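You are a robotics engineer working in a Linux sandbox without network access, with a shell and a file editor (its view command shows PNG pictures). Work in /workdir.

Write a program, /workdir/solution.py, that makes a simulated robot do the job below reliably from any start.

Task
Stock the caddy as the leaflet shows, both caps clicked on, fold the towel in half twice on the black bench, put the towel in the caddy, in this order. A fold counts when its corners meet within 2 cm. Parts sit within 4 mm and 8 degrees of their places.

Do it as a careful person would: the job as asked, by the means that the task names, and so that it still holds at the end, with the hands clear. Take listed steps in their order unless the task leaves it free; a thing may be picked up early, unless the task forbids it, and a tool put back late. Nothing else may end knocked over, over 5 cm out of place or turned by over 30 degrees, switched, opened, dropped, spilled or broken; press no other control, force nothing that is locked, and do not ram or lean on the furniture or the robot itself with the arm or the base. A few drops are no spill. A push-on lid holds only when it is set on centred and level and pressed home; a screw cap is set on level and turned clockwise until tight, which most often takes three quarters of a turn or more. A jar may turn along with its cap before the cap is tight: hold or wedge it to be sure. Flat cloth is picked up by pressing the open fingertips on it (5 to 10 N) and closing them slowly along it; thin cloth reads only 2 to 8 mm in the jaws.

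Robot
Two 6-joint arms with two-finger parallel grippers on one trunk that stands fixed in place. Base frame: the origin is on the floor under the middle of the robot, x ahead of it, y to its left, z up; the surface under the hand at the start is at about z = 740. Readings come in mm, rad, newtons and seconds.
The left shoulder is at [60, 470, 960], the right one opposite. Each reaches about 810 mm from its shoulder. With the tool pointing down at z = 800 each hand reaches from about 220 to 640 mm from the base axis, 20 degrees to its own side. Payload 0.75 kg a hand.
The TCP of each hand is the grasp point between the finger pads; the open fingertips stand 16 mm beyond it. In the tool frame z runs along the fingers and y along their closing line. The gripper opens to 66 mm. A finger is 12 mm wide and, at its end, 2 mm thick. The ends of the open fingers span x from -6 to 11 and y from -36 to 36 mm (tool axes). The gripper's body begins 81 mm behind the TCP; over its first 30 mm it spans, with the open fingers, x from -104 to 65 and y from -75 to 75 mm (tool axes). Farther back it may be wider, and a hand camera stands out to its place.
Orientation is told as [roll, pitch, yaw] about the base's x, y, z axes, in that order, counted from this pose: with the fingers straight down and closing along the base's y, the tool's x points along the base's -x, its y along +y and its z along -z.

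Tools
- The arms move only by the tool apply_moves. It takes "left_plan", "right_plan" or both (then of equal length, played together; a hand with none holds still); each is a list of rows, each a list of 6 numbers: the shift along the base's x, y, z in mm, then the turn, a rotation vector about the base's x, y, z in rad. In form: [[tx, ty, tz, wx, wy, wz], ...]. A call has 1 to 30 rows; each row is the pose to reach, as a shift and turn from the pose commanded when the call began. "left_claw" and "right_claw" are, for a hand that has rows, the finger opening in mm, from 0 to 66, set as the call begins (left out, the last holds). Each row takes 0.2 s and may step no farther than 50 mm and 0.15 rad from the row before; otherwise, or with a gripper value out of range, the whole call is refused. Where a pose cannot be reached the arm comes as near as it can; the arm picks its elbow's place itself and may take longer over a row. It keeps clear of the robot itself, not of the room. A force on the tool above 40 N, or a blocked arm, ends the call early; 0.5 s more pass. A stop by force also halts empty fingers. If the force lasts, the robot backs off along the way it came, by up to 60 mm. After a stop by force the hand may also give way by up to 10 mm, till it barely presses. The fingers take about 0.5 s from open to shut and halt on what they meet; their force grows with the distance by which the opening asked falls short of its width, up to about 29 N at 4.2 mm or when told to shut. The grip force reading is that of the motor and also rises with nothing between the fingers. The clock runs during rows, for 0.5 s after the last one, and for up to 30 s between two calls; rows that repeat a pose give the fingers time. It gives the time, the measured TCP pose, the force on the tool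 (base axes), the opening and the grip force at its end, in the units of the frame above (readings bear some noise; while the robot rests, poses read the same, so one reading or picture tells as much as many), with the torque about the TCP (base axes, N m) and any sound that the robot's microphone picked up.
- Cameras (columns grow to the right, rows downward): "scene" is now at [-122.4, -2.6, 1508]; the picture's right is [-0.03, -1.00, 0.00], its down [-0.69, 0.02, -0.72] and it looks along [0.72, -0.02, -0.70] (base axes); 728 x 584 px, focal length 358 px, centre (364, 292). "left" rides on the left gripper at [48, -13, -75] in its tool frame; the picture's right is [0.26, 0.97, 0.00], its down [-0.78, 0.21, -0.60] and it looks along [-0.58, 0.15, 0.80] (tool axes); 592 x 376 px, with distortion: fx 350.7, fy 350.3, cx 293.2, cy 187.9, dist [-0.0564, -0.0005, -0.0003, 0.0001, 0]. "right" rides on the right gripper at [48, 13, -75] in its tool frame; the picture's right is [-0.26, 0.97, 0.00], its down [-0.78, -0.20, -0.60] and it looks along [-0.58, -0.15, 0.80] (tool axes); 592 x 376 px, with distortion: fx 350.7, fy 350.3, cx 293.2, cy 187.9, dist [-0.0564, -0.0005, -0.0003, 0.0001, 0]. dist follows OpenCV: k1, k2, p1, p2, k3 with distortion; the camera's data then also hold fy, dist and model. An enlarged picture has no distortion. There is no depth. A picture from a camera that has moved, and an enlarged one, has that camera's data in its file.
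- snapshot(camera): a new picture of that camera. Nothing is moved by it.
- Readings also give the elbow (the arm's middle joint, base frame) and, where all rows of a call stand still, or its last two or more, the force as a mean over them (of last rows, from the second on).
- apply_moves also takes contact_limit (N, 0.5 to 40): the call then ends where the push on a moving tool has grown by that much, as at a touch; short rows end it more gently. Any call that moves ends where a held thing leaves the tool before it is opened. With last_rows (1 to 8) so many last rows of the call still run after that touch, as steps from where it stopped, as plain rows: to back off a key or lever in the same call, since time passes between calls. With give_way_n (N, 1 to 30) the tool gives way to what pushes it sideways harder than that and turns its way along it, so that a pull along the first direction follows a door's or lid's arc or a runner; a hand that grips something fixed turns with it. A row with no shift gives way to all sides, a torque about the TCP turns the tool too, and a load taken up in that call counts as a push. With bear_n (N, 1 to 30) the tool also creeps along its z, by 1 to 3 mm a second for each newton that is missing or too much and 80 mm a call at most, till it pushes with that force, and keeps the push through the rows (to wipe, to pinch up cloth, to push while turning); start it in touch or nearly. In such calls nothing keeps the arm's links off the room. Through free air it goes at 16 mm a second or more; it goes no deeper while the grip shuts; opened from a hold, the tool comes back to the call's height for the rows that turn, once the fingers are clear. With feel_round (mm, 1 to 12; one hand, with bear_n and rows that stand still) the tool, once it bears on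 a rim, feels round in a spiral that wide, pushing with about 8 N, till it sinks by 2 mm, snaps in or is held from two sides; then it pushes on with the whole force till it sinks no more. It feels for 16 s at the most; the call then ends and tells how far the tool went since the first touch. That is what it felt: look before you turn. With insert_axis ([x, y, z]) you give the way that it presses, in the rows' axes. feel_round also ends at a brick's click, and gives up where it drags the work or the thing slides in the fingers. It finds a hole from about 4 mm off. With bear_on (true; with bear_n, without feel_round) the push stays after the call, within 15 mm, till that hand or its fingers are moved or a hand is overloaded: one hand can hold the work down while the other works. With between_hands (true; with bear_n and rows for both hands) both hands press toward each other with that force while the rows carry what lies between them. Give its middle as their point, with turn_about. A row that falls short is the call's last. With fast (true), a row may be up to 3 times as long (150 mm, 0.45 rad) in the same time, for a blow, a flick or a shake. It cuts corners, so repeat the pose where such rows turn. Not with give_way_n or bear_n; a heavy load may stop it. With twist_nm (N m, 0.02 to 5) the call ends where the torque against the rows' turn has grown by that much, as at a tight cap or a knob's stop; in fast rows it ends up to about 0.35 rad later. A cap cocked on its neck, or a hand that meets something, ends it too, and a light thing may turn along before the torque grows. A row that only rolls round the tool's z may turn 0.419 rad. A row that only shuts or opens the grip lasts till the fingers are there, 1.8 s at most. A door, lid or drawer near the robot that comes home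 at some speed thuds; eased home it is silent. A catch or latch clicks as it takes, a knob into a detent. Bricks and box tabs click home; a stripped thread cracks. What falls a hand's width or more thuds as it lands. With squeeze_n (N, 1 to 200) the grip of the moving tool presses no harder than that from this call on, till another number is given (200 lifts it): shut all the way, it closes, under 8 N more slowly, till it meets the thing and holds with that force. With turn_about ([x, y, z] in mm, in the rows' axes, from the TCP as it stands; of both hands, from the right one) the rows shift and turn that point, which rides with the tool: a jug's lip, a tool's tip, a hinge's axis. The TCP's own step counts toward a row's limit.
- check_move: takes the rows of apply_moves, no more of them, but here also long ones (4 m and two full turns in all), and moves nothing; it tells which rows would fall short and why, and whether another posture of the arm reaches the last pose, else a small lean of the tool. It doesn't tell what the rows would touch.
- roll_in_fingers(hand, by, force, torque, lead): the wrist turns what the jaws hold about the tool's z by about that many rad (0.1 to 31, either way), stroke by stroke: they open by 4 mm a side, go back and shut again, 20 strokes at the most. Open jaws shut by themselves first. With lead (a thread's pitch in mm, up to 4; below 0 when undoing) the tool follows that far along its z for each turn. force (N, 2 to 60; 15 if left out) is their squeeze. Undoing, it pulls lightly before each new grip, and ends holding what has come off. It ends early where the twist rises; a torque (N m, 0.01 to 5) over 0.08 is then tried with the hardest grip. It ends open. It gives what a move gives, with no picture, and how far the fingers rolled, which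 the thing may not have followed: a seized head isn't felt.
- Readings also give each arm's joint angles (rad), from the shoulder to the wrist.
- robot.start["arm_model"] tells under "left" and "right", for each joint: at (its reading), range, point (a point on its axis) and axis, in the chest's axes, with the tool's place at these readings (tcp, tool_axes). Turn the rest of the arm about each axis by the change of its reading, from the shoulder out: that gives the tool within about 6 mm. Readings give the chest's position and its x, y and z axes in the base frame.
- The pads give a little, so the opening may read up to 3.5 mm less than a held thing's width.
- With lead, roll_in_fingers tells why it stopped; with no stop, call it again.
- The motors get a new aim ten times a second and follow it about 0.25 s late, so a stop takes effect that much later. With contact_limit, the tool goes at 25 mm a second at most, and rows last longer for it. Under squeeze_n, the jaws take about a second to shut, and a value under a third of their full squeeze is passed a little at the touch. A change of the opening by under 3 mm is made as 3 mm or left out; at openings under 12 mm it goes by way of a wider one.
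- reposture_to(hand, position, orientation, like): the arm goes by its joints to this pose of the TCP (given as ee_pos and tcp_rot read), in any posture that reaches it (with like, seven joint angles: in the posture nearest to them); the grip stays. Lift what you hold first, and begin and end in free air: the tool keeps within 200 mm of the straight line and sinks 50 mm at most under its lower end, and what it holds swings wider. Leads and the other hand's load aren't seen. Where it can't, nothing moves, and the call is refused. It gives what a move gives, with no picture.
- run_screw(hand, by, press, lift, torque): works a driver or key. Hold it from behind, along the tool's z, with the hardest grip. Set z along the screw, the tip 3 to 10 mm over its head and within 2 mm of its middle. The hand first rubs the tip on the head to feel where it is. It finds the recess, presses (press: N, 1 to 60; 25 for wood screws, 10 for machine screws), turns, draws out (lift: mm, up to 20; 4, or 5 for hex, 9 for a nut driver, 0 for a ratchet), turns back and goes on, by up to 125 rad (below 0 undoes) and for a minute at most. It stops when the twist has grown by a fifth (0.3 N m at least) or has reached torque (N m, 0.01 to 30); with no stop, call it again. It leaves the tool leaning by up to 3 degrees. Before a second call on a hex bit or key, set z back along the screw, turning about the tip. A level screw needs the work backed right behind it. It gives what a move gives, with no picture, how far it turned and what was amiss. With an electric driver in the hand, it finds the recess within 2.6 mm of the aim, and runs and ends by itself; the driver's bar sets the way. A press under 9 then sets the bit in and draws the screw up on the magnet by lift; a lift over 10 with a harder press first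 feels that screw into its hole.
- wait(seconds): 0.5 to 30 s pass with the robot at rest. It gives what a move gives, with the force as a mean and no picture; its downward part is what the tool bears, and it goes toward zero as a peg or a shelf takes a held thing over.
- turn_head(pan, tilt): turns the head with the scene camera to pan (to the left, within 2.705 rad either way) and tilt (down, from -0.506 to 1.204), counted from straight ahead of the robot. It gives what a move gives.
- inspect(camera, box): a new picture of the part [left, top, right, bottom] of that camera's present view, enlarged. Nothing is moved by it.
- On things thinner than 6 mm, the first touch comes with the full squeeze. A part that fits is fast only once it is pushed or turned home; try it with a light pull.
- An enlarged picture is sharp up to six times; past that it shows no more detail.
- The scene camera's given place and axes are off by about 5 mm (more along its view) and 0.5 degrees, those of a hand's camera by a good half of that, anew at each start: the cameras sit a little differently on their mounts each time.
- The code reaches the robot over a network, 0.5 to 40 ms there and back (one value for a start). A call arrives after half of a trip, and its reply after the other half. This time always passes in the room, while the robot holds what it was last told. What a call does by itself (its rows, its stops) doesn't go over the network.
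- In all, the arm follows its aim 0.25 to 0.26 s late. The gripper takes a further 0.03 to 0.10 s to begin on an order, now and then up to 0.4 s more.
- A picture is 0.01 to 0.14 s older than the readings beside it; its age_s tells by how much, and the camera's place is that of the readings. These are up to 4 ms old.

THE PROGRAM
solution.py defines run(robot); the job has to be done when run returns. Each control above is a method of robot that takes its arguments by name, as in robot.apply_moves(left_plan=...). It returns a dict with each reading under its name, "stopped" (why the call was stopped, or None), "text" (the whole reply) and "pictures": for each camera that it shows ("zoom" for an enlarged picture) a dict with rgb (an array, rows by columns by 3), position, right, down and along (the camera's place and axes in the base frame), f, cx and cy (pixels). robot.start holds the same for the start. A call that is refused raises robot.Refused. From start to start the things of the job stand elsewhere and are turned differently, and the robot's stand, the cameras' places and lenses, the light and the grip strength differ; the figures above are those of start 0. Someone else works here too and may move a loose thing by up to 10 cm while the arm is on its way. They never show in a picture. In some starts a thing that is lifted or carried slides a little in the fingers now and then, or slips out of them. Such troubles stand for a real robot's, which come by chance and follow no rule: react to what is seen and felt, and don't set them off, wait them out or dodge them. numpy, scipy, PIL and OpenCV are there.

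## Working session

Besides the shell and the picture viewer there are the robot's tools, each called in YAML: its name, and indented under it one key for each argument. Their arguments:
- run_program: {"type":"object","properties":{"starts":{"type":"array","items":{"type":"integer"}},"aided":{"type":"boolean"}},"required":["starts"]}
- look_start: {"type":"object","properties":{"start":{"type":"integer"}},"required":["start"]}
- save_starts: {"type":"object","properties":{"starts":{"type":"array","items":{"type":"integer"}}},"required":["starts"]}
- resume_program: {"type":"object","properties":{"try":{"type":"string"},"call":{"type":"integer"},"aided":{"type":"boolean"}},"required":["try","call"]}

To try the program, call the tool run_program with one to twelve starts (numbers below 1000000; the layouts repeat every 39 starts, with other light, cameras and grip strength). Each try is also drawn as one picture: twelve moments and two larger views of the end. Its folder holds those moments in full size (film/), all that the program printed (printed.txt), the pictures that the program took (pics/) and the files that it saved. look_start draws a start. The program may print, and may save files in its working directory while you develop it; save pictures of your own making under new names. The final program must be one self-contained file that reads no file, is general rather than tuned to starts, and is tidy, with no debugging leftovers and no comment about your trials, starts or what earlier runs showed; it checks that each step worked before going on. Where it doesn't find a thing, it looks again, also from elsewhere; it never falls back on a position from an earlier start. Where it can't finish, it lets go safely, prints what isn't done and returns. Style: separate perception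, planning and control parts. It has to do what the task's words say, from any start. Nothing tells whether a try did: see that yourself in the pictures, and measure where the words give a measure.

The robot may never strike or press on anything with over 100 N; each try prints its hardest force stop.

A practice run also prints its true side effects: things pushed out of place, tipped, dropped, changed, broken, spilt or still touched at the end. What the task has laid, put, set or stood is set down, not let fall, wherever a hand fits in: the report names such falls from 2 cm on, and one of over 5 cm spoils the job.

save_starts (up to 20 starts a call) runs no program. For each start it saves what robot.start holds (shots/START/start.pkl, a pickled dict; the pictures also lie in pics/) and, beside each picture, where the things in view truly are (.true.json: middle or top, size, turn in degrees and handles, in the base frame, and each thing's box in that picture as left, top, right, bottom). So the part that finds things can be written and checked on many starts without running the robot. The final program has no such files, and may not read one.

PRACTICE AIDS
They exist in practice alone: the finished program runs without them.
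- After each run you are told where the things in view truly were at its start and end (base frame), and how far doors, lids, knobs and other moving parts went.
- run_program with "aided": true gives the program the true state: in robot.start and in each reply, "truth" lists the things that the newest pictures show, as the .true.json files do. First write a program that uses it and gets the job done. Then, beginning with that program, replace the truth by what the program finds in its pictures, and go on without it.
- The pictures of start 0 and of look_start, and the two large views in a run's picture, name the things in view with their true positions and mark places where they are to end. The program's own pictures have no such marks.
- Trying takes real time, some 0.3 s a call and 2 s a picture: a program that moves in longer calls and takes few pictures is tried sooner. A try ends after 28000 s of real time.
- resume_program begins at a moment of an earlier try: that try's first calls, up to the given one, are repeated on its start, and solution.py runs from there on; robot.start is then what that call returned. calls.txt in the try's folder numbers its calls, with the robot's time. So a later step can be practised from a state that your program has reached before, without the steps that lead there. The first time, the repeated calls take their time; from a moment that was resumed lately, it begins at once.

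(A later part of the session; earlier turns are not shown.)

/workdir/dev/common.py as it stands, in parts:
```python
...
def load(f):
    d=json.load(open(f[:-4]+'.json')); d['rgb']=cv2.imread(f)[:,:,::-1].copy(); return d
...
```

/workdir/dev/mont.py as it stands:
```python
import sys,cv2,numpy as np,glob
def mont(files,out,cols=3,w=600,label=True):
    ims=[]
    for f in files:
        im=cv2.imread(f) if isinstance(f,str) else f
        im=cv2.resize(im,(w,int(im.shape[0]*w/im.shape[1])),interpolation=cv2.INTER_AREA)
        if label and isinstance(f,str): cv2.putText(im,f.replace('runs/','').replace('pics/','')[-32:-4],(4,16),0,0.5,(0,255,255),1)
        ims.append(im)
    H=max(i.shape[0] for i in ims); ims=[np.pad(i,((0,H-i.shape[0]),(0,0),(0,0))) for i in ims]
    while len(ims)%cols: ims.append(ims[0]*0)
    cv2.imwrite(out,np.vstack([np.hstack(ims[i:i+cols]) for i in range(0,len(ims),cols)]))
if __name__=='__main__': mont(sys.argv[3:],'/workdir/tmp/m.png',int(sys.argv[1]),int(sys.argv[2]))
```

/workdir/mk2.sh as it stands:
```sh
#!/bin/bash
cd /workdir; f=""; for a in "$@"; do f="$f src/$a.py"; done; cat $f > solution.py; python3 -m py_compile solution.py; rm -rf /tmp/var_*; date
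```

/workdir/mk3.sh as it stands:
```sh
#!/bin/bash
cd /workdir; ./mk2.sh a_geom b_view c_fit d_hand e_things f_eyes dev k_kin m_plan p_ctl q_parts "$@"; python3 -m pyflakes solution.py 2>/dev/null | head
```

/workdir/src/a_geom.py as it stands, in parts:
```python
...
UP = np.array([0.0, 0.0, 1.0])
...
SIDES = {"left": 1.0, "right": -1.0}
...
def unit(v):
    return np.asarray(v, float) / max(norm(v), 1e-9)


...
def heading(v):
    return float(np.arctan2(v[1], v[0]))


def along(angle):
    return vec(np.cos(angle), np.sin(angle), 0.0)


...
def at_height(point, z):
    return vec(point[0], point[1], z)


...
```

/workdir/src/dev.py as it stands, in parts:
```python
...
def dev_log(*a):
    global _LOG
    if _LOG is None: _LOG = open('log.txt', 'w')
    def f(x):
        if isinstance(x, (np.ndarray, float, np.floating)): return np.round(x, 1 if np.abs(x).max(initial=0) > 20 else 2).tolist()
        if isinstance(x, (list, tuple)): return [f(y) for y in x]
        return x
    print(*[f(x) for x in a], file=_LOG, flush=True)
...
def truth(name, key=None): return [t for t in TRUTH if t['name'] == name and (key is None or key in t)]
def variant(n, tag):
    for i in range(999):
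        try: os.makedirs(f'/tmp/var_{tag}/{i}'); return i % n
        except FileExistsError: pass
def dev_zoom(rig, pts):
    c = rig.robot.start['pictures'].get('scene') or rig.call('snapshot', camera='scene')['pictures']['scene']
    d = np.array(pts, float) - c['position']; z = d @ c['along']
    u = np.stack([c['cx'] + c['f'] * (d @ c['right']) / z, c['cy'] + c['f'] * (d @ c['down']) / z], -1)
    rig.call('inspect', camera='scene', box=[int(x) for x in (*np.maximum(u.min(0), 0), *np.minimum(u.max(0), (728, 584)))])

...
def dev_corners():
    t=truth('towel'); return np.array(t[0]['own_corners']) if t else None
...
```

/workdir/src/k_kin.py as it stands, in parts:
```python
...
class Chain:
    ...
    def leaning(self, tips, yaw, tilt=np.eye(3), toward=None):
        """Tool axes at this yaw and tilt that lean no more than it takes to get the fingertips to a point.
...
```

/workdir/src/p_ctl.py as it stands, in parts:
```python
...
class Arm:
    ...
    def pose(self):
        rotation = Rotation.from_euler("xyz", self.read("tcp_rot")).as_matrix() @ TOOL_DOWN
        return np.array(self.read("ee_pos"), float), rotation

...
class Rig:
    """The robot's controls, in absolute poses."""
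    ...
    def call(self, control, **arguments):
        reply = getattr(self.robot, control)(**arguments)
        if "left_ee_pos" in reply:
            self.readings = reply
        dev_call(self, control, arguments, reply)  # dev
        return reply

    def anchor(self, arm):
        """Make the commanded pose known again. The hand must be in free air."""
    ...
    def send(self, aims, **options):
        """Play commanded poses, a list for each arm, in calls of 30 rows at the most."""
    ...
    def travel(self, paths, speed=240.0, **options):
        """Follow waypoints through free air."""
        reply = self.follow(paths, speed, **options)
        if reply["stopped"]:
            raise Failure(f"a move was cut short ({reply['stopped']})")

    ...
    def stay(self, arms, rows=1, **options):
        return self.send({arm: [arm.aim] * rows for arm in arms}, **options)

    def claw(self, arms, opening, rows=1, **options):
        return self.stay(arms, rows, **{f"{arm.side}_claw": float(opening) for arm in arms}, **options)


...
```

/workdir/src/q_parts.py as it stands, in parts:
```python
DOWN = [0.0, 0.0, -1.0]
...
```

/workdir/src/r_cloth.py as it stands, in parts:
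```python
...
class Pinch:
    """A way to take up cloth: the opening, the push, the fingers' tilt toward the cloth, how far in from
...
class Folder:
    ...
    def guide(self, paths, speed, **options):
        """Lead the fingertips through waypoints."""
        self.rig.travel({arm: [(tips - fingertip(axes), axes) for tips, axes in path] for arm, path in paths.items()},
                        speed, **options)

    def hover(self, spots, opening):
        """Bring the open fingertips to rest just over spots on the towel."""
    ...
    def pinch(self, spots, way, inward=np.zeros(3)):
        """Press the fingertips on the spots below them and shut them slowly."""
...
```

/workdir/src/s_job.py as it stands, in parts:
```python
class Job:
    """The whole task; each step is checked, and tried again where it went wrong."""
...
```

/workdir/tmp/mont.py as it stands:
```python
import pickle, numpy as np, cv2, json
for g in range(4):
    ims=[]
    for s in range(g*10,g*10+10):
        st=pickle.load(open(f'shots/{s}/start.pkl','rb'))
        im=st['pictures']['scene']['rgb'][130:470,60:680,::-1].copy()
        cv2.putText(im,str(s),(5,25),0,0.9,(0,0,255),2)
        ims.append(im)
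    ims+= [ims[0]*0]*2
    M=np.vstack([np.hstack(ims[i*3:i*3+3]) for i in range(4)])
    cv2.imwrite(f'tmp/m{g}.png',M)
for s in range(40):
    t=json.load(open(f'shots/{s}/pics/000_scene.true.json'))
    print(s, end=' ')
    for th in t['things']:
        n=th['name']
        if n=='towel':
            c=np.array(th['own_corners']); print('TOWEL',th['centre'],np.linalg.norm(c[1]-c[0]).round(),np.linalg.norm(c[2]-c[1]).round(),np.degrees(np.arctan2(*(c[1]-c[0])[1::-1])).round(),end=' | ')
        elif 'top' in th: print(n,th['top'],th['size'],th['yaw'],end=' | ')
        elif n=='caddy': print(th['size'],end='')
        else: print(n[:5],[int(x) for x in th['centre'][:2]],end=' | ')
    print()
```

View /workdir/tmp/m.png

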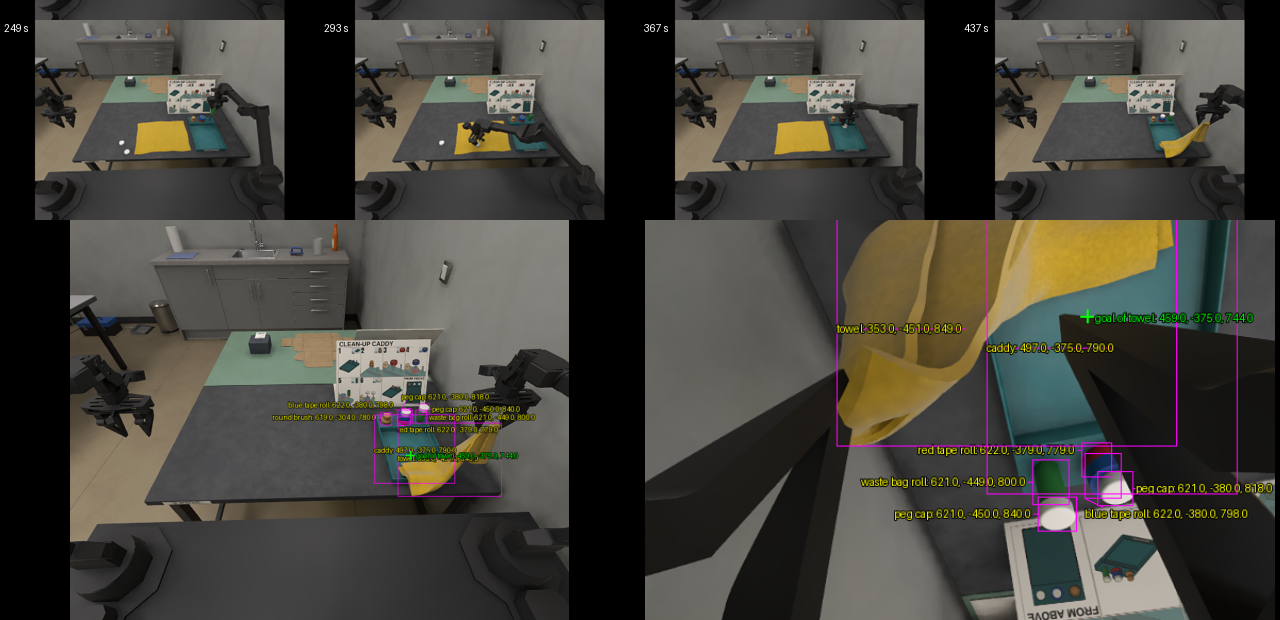

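```bash
cd /workdir && cat > src/x_e.py <<'EOF'
def run(robot):
    rig=Rig(robot); R=rig.right; arms=list(rig.arms.values())
    def pic(tag):
        rig.call('inspect',camera='right',box=[146,60,446,300]); dev_log('PIC',rig.calls,tag,R.opening,rig.left.opening)
    pic('held')
    rig.claw(arms,24,2); pic('24')
    rig.claw(arms,50,2); pic('50')
    rig.send({a:[(a.aim[0]+k*8*UP,a.aim[1]) for k in range(1,5)] for a in arms}); pic('up')
    dev_zoom(rig,[R.pose()[0]+[100,100,-60],R.pose()[0]+[-100,-100,30]])
    rig.send({a:[(a.aim[0]+k*10*UP,a.aim[1]) for k in range(1,5)] for a in arms}); pic('up2')
    dev_zoom(rig,[R.pose()[0]+[100,100,-100],R.pose()[0]+[-100,-100,30]])
EOF
./mk3.sh x_e
```

```text
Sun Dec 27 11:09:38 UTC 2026
```

resume_program:
  try: "038_start0"
  call: 406
  aided: true

```text
start 0: the program ran to its end; ended at 417 s after 13 calls; force stops 0; side effects: caddy towel is still touched; picture: runs/039_start0/film.png
truly, at the start (base frame, mm): round brush middle [511.0, 266.0, 768.0], turned -21.0 degrees; red tape roll middle [463.0, 371.0, 749.0], turned 154.0 degrees; blue tape roll middle [693.0, 206.0, 749.0], turned 159.0 degrees; waste bag roll middle [708.0, 277.0, 770.0], turned 23.0 degrees; peg cap middle [420.0, 268.0, 748.0], turned 67.0 degrees; peg cap middle [341.0, 217.0, 748.0], turned -77.0 degrees; towel middle [488.0, -34.0, 743.0], its own corners [[324.0, 166.0, 743.0], [346.0, -235.0, 743.0], [643.0, -228.0, 743.0], [621.0, 173.0, 743.0]], 100% lying open; black bench top [614.0, -30.0, 740.0], turned 0.0 degrees; caddy top [460.0, -375.0, 744.0], turned -90.0 degrees; caddy middle [498.0, -375.0, 790.0], turned -90.0 degrees
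truly, at the end (base frame, mm): round brush middle [619.0, -304.0, 780.0], turned -96.0 degrees; red tape roll middle [622.0, -379.0, 779.0], turned 67.0 degrees; blue tape roll middle [622.0, -380.0, 798.0], turned 57.0 degrees; waste bag roll middle [621.0, -449.0, 800.0], turned -79.0 degrees; peg cap middle [621.0, -380.0, 818.0], turned 1.0 degrees; peg cap middle [621.0, -450.0, 840.0], turned -147.0 degrees; towel middle [498.0, -54.0, 757.0], its own corners [[333.0, 126.0, 743.0], [459.0, -251.0, 743.0], [601.0, -253.0, 748.0], [611.0, 149.0, 743.0]], 80% lying open; black bench top [614.0, -30.0, 740.0], turned 0.0 degrees; caddy top [459.0, -375.0, 744.0], turned -90.0 degrees; caddy middle [497.0, -375.0, 790.0], turned -90.0 degrees; leaflet middle [838.0, -312.0, 873.0], turned -90.0 degrees
```

```bash
cd /workdir; d=$(ls -d runs/039*); grep PIC $d/log.txt; python3 dev/mont.py 4 420 $d/p/*.png
```

```text
PIC 1 held 6.2 4.1
PIC 3 24 24.2 24.2
PIC 5 50 50.1 50.1
PIC 7 up 50.1 50.1
PIC 11 up2 50.1 50.1
```

View /workdir/tmp/m.png

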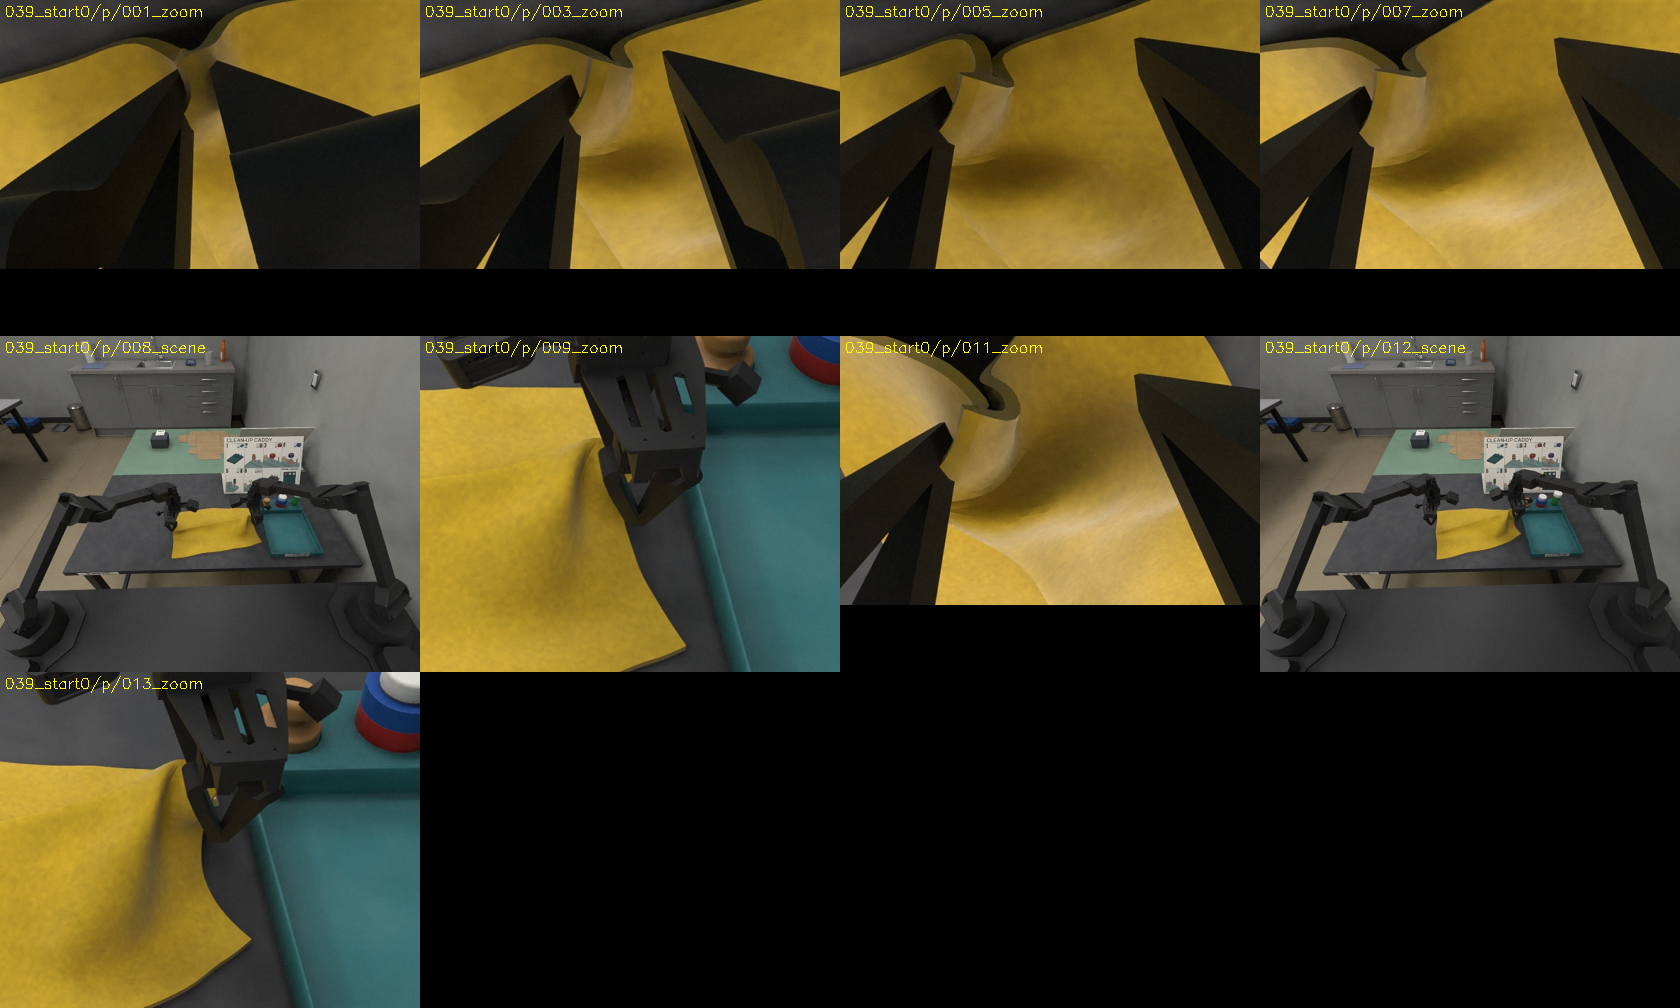

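```bash
cd /workdir && cat > src/x_e.py <<'EOF'
SQ=[12,200,8,16,6]
def run(robot):
    sq=SQ[variant(len(SQ),'e')]; dev_log('RES sq',sq)
    rig=Rig(robot); R=rig.right; arms=list(rig.arms.values())
    def pic(tag):
        rig.call('inspect',camera='right',box=[146,60,446,300]); dev_log('PIC',rig.calls,tag,R.opening,rig.left.opening)
    pic('before')
    rig.claw(arms,0,2,squeeze_n=sq,bear_n=9,insert_axis=DOWN); pic('shut')
    rig.send({a:[(a.aim[0]+k*8*UP,a.aim[1]) for k in range(1,6)] for a in arms}); pic('held')
    rig.send({a:[(a.aim[0]+k*15*UP,a.aim[1]) for k in range(1,9)] for a in arms}); pic('high')
    rig.send({a:[(a.aim[0]-k*15*UP,a.aim[1]) for k in range(1,9)] for a in arms})
    rig.claw(arms,50,2); pic('50')
EOF
./mk3.sh x_e; rm -rf /tmp/var_e
```

```text
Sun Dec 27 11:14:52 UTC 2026
```

resume_program:
  try: "038_start0"
  call: 404
  aided: true

```text
start 0: the program ran to its end; ended at 422 s after 10 calls; force stops 0; side effects: caddy towel is still touched; picture: runs/040_start0/film.png
truly, at the start (base frame, mm): round brush middle [511.0, 266.0, 768.0], turned -21.0 degrees; red tape roll middle [463.0, 371.0, 749.0], turned 154.0 degrees; blue tape roll middle [693.0, 206.0, 749.0], turned 159.0 degrees; waste bag roll middle [708.0, 277.0, 770.0], turned 23.0 degrees; peg cap middle [420.0, 268.0, 748.0], turned 67.0 degrees; peg cap middle [341.0, 217.0, 748.0], turned -77.0 degrees; towel middle [488.0, -34.0, 743.0], its own corners [[324.0, 166.0, 743.0], [346.0, -235.0, 743.0], [643.0, -228.0, 743.0], [621.0, 173.0, 743.0]], 100% lying open; black bench top [614.0, -30.0, 740.0], turned 0.0 degrees; caddy top [460.0, -375.0, 744.0], turned -90.0 degrees; caddy middle [498.0, -375.0, 790.0], turned -90.0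 degrees
truly, at the end (base frame, mm): round brush middle [619.0, -304.0, 780.0], turned -96.0 degrees; red tape roll middle [622.0, -379.0, 779.0], turned 67.0 degrees; blue tape roll middle [622.0, -380.0, 798.0], turned 57.0 degrees; waste bag roll middle [621.0, -449.0, 800.0], turned -79.0 degrees; peg cap middle [621.0, -380.0, 818.0], turned 1.0 degrees; towel middle [480.0, -33.0, 753.0], its own corners [[432.0, 175.0, 743.0], [401.0, -211.0, 743.0], [513.0, -231.0, 743.0], [515.0, 163.0, 743.0]], 38% lying open; black bench top [614.0, -30.0, 740.0], turned 0.0 degrees; caddy top [459.0, -375.0, 744.0], turned -90.0 degrees; caddy middle [497.0, -375.0, 790.0], turned -90.0 degrees; leaflet middle [838.0, -312.0, 873.0], turned -90.0 degrees
```

resume_program:
  try: "038_start0"
  call: 404
  aided: true

```text
start 0: the program ran to its end; ended at 417 s after 10 calls; force stops 0; side effects: caddy towel is still touched; picture: runs/041_start0/film.png
truly, at the start (base frame, mm): round brush middle [511.0, 266.0, 768.0], turned -21.0 degrees; red tape roll middle [463.0, 371.0, 749.0], turned 154.0 degrees; blue tape roll middle [693.0, 206.0, 749.0], turned 159.0 degrees; waste bag roll middle [708.0, 277.0, 770.0], turned 23.0 degrees; peg cap middle [420.0, 268.0, 748.0], turned 67.0 degrees; peg cap middle [341.0, 217.0, 748.0], turned -77.0 degrees; towel middle [488.0, -34.0, 743.0], its own corners [[324.0, 166.0, 743.0], [346.0, -235.0, 743.0], [643.0, -228.0, 743.0], [621.0, 173.0, 743.0]], 100% lying open; black bench top [614.0, -30.0, 740.0], turned 0.0 degrees; caddy top [460.0, -375.0, 744.0], turned -90.0 degrees; caddy middle [498.0, -375.0, 790.0], turned -90.0 degrees
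truly, at the end (base frame, mm): round brush middle [619.0, -304.0, 780.0], turned -96.0 degrees; red tape roll middle [622.0, -379.0, 779.0], turned 67.0 degrees; blue tape roll middle [622.0, -380.0, 798.0], turned 57.0 degrees; waste bag roll middle [621.0, -449.0, 800.0], turned -79.0 degrees; peg cap middle [621.0, -380.0, 818.0], turned 1.0 degrees; towel middle [486.0, -34.0, 753.0], its own corners [[431.0, 172.0, 743.0], [437.0, -222.0, 743.0], [514.0, -231.0, 743.0], [517.0, 162.0, 743.0]], 36% lying open; black bench top [614.0, -30.0, 740.0], turned 0.0 degrees; caddy top [459.0, -375.0, 744.0], turned -90.0 degrees; caddy middle [497.0, -375.0, 790.0], turned -90.0 degrees; leaflet middle [838.0, -312.0, 873.0], turned -90.0 degrees
```

resume_program:
  try: "038_start0"
  call: 404
  aided: true

```text
start 0: the program ran to its end; ended at 418 s after 10 calls; force stops 0; side effects: caddy towel is still touched; picture: runs/042_start0/film.png
truly, at the start (base frame, mm): round brush middle [511.0, 266.0, 768.0], turned -21.0 degrees; red tape roll middle [463.0, 371.0, 749.0], turned 154.0 degrees; blue tape roll middle [693.0, 206.0, 749.0], turned 159.0 degrees; waste bag roll middle [708.0, 277.0, 770.0], turned 23.0 degrees; peg cap middle [420.0, 268.0, 748.0], turned 67.0 degrees; peg cap middle [341.0, 217.0, 748.0], turned -77.0 degrees; towel middle [488.0, -34.0, 743.0], its own corners [[324.0, 166.0, 743.0], [346.0, -235.0, 743.0], [643.0, -228.0, 743.0], [621.0, 173.0, 743.0]], 100% lying open; black bench top [614.0, -30.0, 740.0], turned 0.0 degrees; caddy top [460.0, -375.0, 744.0], turned -90.0 degrees; caddy middle [498.0, -375.0, 790.0], turned -90.0 degrees
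truly, at the end (base frame, mm): round brush middle [619.0, -304.0, 780.0], turned -96.0 degrees; red tape roll middle [622.0, -379.0, 779.0], turned 67.0 degrees; blue tape roll middle [622.0, -380.0, 798.0], turned 57.0 degrees; waste bag roll middle [621.0, -449.0, 800.0], turned -79.0 degrees; peg cap middle [621.0, -380.0, 818.0], turned 1.0 degrees; towel middle [479.0, -33.0, 752.0], its own corners [[429.0, 173.0, 743.0], [399.0, -210.0, 743.0], [514.0, -231.0, 743.0], [515.0, 162.0, 743.0]], 38% lying open; black bench top [614.0, -30.0, 740.0], turned 0.0 degrees; caddy top [459.0, -375.0, 744.0], turned -90.0 degrees; caddy middle [497.0, -375.0, 790.0], turned -90.0 degrees; leaflet middle [838.0, -312.0, 873.0], turned -90.0 degrees
```

```bash
cd /workdir; grep -h "PIC\|RES" runs/04[012]*/log.txt | tr '\n' '|'; python3 dev/mont.py 5 340 runs/04[012]*/p/*.png
```

```text
RES sq 12|PIC 1 before 13.1 11.3|PIC 3 shut 9.0 5.8|PIC 5 held 6.2 5.1|PIC 7 high 6.2 5.1|PIC 10 50 50.1 50.1|RES sq 200|PIC 1 before 13.1 11.3|PIC 3 shut 7.1 4.4|PIC 5 held 6.2 4.1|PIC 7 high 6.2 4.1|PIC 10 50 49.9 49.9|RES sq 8|PIC 1 before 13.1 11.3|PIC 3 shut 12.0 9.2|PIC 5 held 6.0 5.1|PIC 7 high 6.0 5.1|PIC 10 50 49.7 49.9|
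```

View /workdir/tmp/m.png

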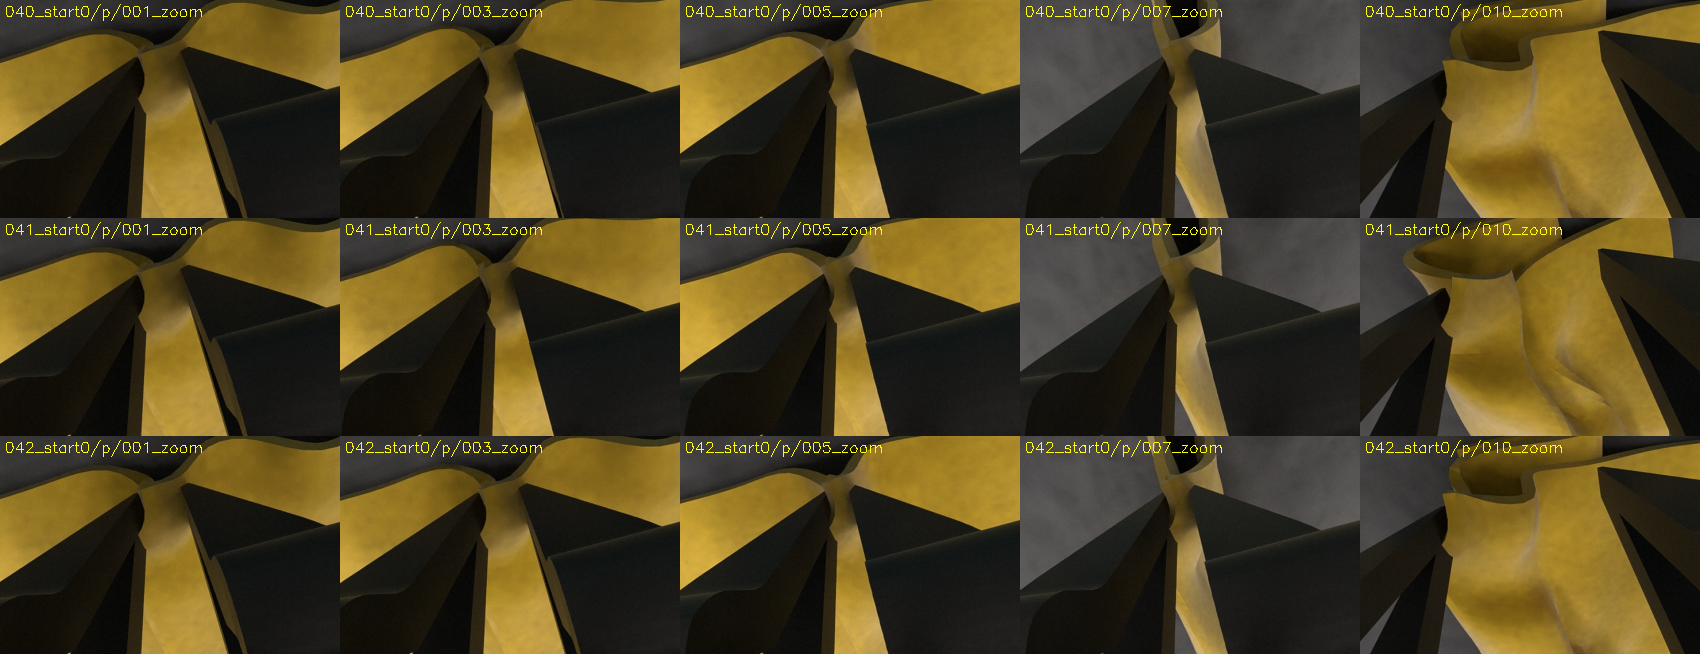

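```bash
cd /workdir && cat > src/x_e.py <<'EOF'
VV=[(9,0),(5,0),(3,0),(14,0),(9,22),(5,22)]
def run(robot):
    force,yaw0=VV[variant(len(VV),'e')]; dev_log('RES',force,yaw0)
    job=Job(robot); rig=job.rig; F=job.folder; arms=list(rig.arms.values()); rng=np.random.default_rng(int(robot.start['left_ee_pos'][0]*10))
    for a in arms: rig.anchor(a)
    way=Pinch(54,force,0,0,0,1.5)
    def raised():
        t=truth('towel')[0]; return t['size'][2] if 'size' in t else t['centre'][2]
    def up(h,**o): rig.travel({a:[(a.pose()[0]+h*UP,a.pose()[1])] for a in arms},120,**o)
    def geo():
        C=dev_corners(); return {rig.left:(C[0],C[3]),rig.right:(C[1],C[2])} if C[0][1]>C[1][1] else {rig.right:(C[0],C[3]),rig.left:(C[1],C[2])}
    rig.call('snapshot',camera='scene'); dev_log(truth('towel'))
    for k in range(14):
      try:
        spots={}
        for a,(p,q) in geo().items():
            if p[0]>q[0]: p,q=q,p
            ahead=unit((q-p)*[1,1,0]); inward=SIDES[a.side]*np.cross(ahead,UP)
            tips=at_height((p+q)/2+(18+rng.uniform(0,6))*inward+rng.uniform(-3,3)*ahead,747)
            spots[a]=tips,a.chain.leaning(tips,heading(inward)-SIDES[a.side]*np.radians(yaw0))
        F.hover(spots,54)
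        try: F.pinch(spots,way)
        except Failure: dev_log('RES MISS')
        ops=[a.opening for a in arms]
        for a in arms: rig.call('inspect',camera=a.side,box=[196,90,396,250]); dev_log('PICP',rig.calls,k,a.side)
        up(-12); rig.claw(arms,50,2); up(75)
        rig.call('snapshot',camera='scene'); t=truth('towel')[0]; dev_log('RES z',t['centre'][2],t['size'][2]); dev_log('CYC',k,ops,t['centre'][2],t['size'])
        if t['size'][2]>60 or t['centre'][2]>752:
            dev_log('RES STUCK',k); dev_log('PICS',rig.calls)
            for a in arms: rig.call('inspect',camera=a.side,box=[146,60,446,300]); dev_log('PICT',rig.calls)
            for amp in (25,45):
                rig.send({a:[(a.aim[0]+amp*(i%2)*UP,a.aim[1]) for i in range(1,9)] for a in arms},fast=True)
                t=truth('towel')[0]; dev_log('RES shake',t['centre'][2],t['size'][2])
            up(100); t=truth('towel')[0]; dev_log('RES high',t['centre'][2],t['size'][2])
            break
        G=geo(); s=-1 if sum((p+q)[0] for p,q in G.values())/4>450 else 1
        spots={}
        for a,(p,q) in G.items():
            if p[0]>q[0]: p,q=q,p
            ahead=unit((q-p)*[1,1,0]); inward=SIDES[a.side]*np.cross(ahead,UP)
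            tips=at_height((p+q)/2+s*75*ahead+40*inward,745); spots[a]=tips,a.chain.leaning(tips+s*40*along(0)*(s>0),heading(inward))
        F.guide({a:[(t+45*UP,x),(t,x)] for a,(t,x) in spots.items()},200)
        pr=dict(bear_n=3,insert_axis=DOWN); rig.stay(arms,2,**pr)
        rig.send({a:[(a.aim[0]+s*9*i*along(0),a.aim[1]) for i in range(1,8)] for a in arms},**pr)
        up(45)
        for a in arms: rig.anchor(a)
      except (Failure,robot.Refused) as e:
        dev_log('RES FAIL',str(e)[:50]); break
EOF
./mk3.sh r_cloth x_v s_job x_e; rm -rf /tmp/var_e; python3 -c "
import json;print([t for t in json.load(open('shots/23/pics/000_scene.true.json')) if 'towel' in str(t)[:40]])" 2>&1 | cut -c1-600; grep -o '"name": "towel"[^}]*}' runs/038_start0/p/418_zoom.json;  grep -o '"name": "towel"[^}]*}' runs/038_start1/p/00*_zoom.json | head -1
```

```text
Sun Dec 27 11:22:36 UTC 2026
[]
"name": "towel", "centre": [352.0, -451.0, 849.0], "corners": [[398.0, -304.0, 747.0], [281.0, -320.0, 753.0], [334.0, -557.0, 871.0], [372.0, -545.0, 842.0]], "top_z": 1024.0, "own_corners": [[398.0, -304.0, 747.0], [320.0, -440.0, 904.0], [306.0, -486.0, 890.0], [414.0, -320.0, 747.0]], "lies_open": 0.26}
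runs/038_start1/p/005_zoom.json:"name": "towel", "centre": [419.0, -24.0, 743.0], "corners": [[274.0, 190.0, 743.0], [261.0, -212.0, 743.0], [557.0, -231.0, 743.0], [571.0, 170.0, 743.0]], "top_z": 746.0, "own_corners": [[274.0, 190.0, 743.0], [261.0, -212.0, 743.0], [557.0, -231.0, 743.0], [571.0, 170.0, 743.0]], "lies_open": 1.0}
```

```bash
cd /workdir && sed -i "s/t\['size'\]\[2\]>60 or t\['centre'\]\[2\]>752/t['top_z']>805/; s/t\['size'\]\[2\]/t['top_z']/g; s/,t\['size'\])/,t['top_z'],t['lies_open'])/; s/dev_log('RES z',t\['centre'\]\[2\],t\['top_z'\])/dev_log('RES',round(t['top_z']-740))/" src/x_e.py && grep -n "top_z" src/x_e.py | cut -c1-200 && ./mk3.sh r_cloth x_v s_job x_e; rm -rf /tmp/var_e
```

```text
8:        t=truth('towel')[0]; return t['top_z'] if 'size' in t else t['centre'][2]
27:        rig.call('snapshot',camera='scene'); t=truth('towel')[0]; dev_log('RES',round(t['top_z']-740)); dev_log('CYC',k,ops,t['centre'][2],t['top_z'],t['lies_open'])
28:        if t['top_z']>805:
33:                t=truth('towel')[0]; dev_log('RES shake',t['centre'][2],t['top_z'])
34:            up(100); t=truth('towel')[0]; dev_log('RES high',t['centre'][2],t['top_z'])
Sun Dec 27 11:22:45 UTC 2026
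```

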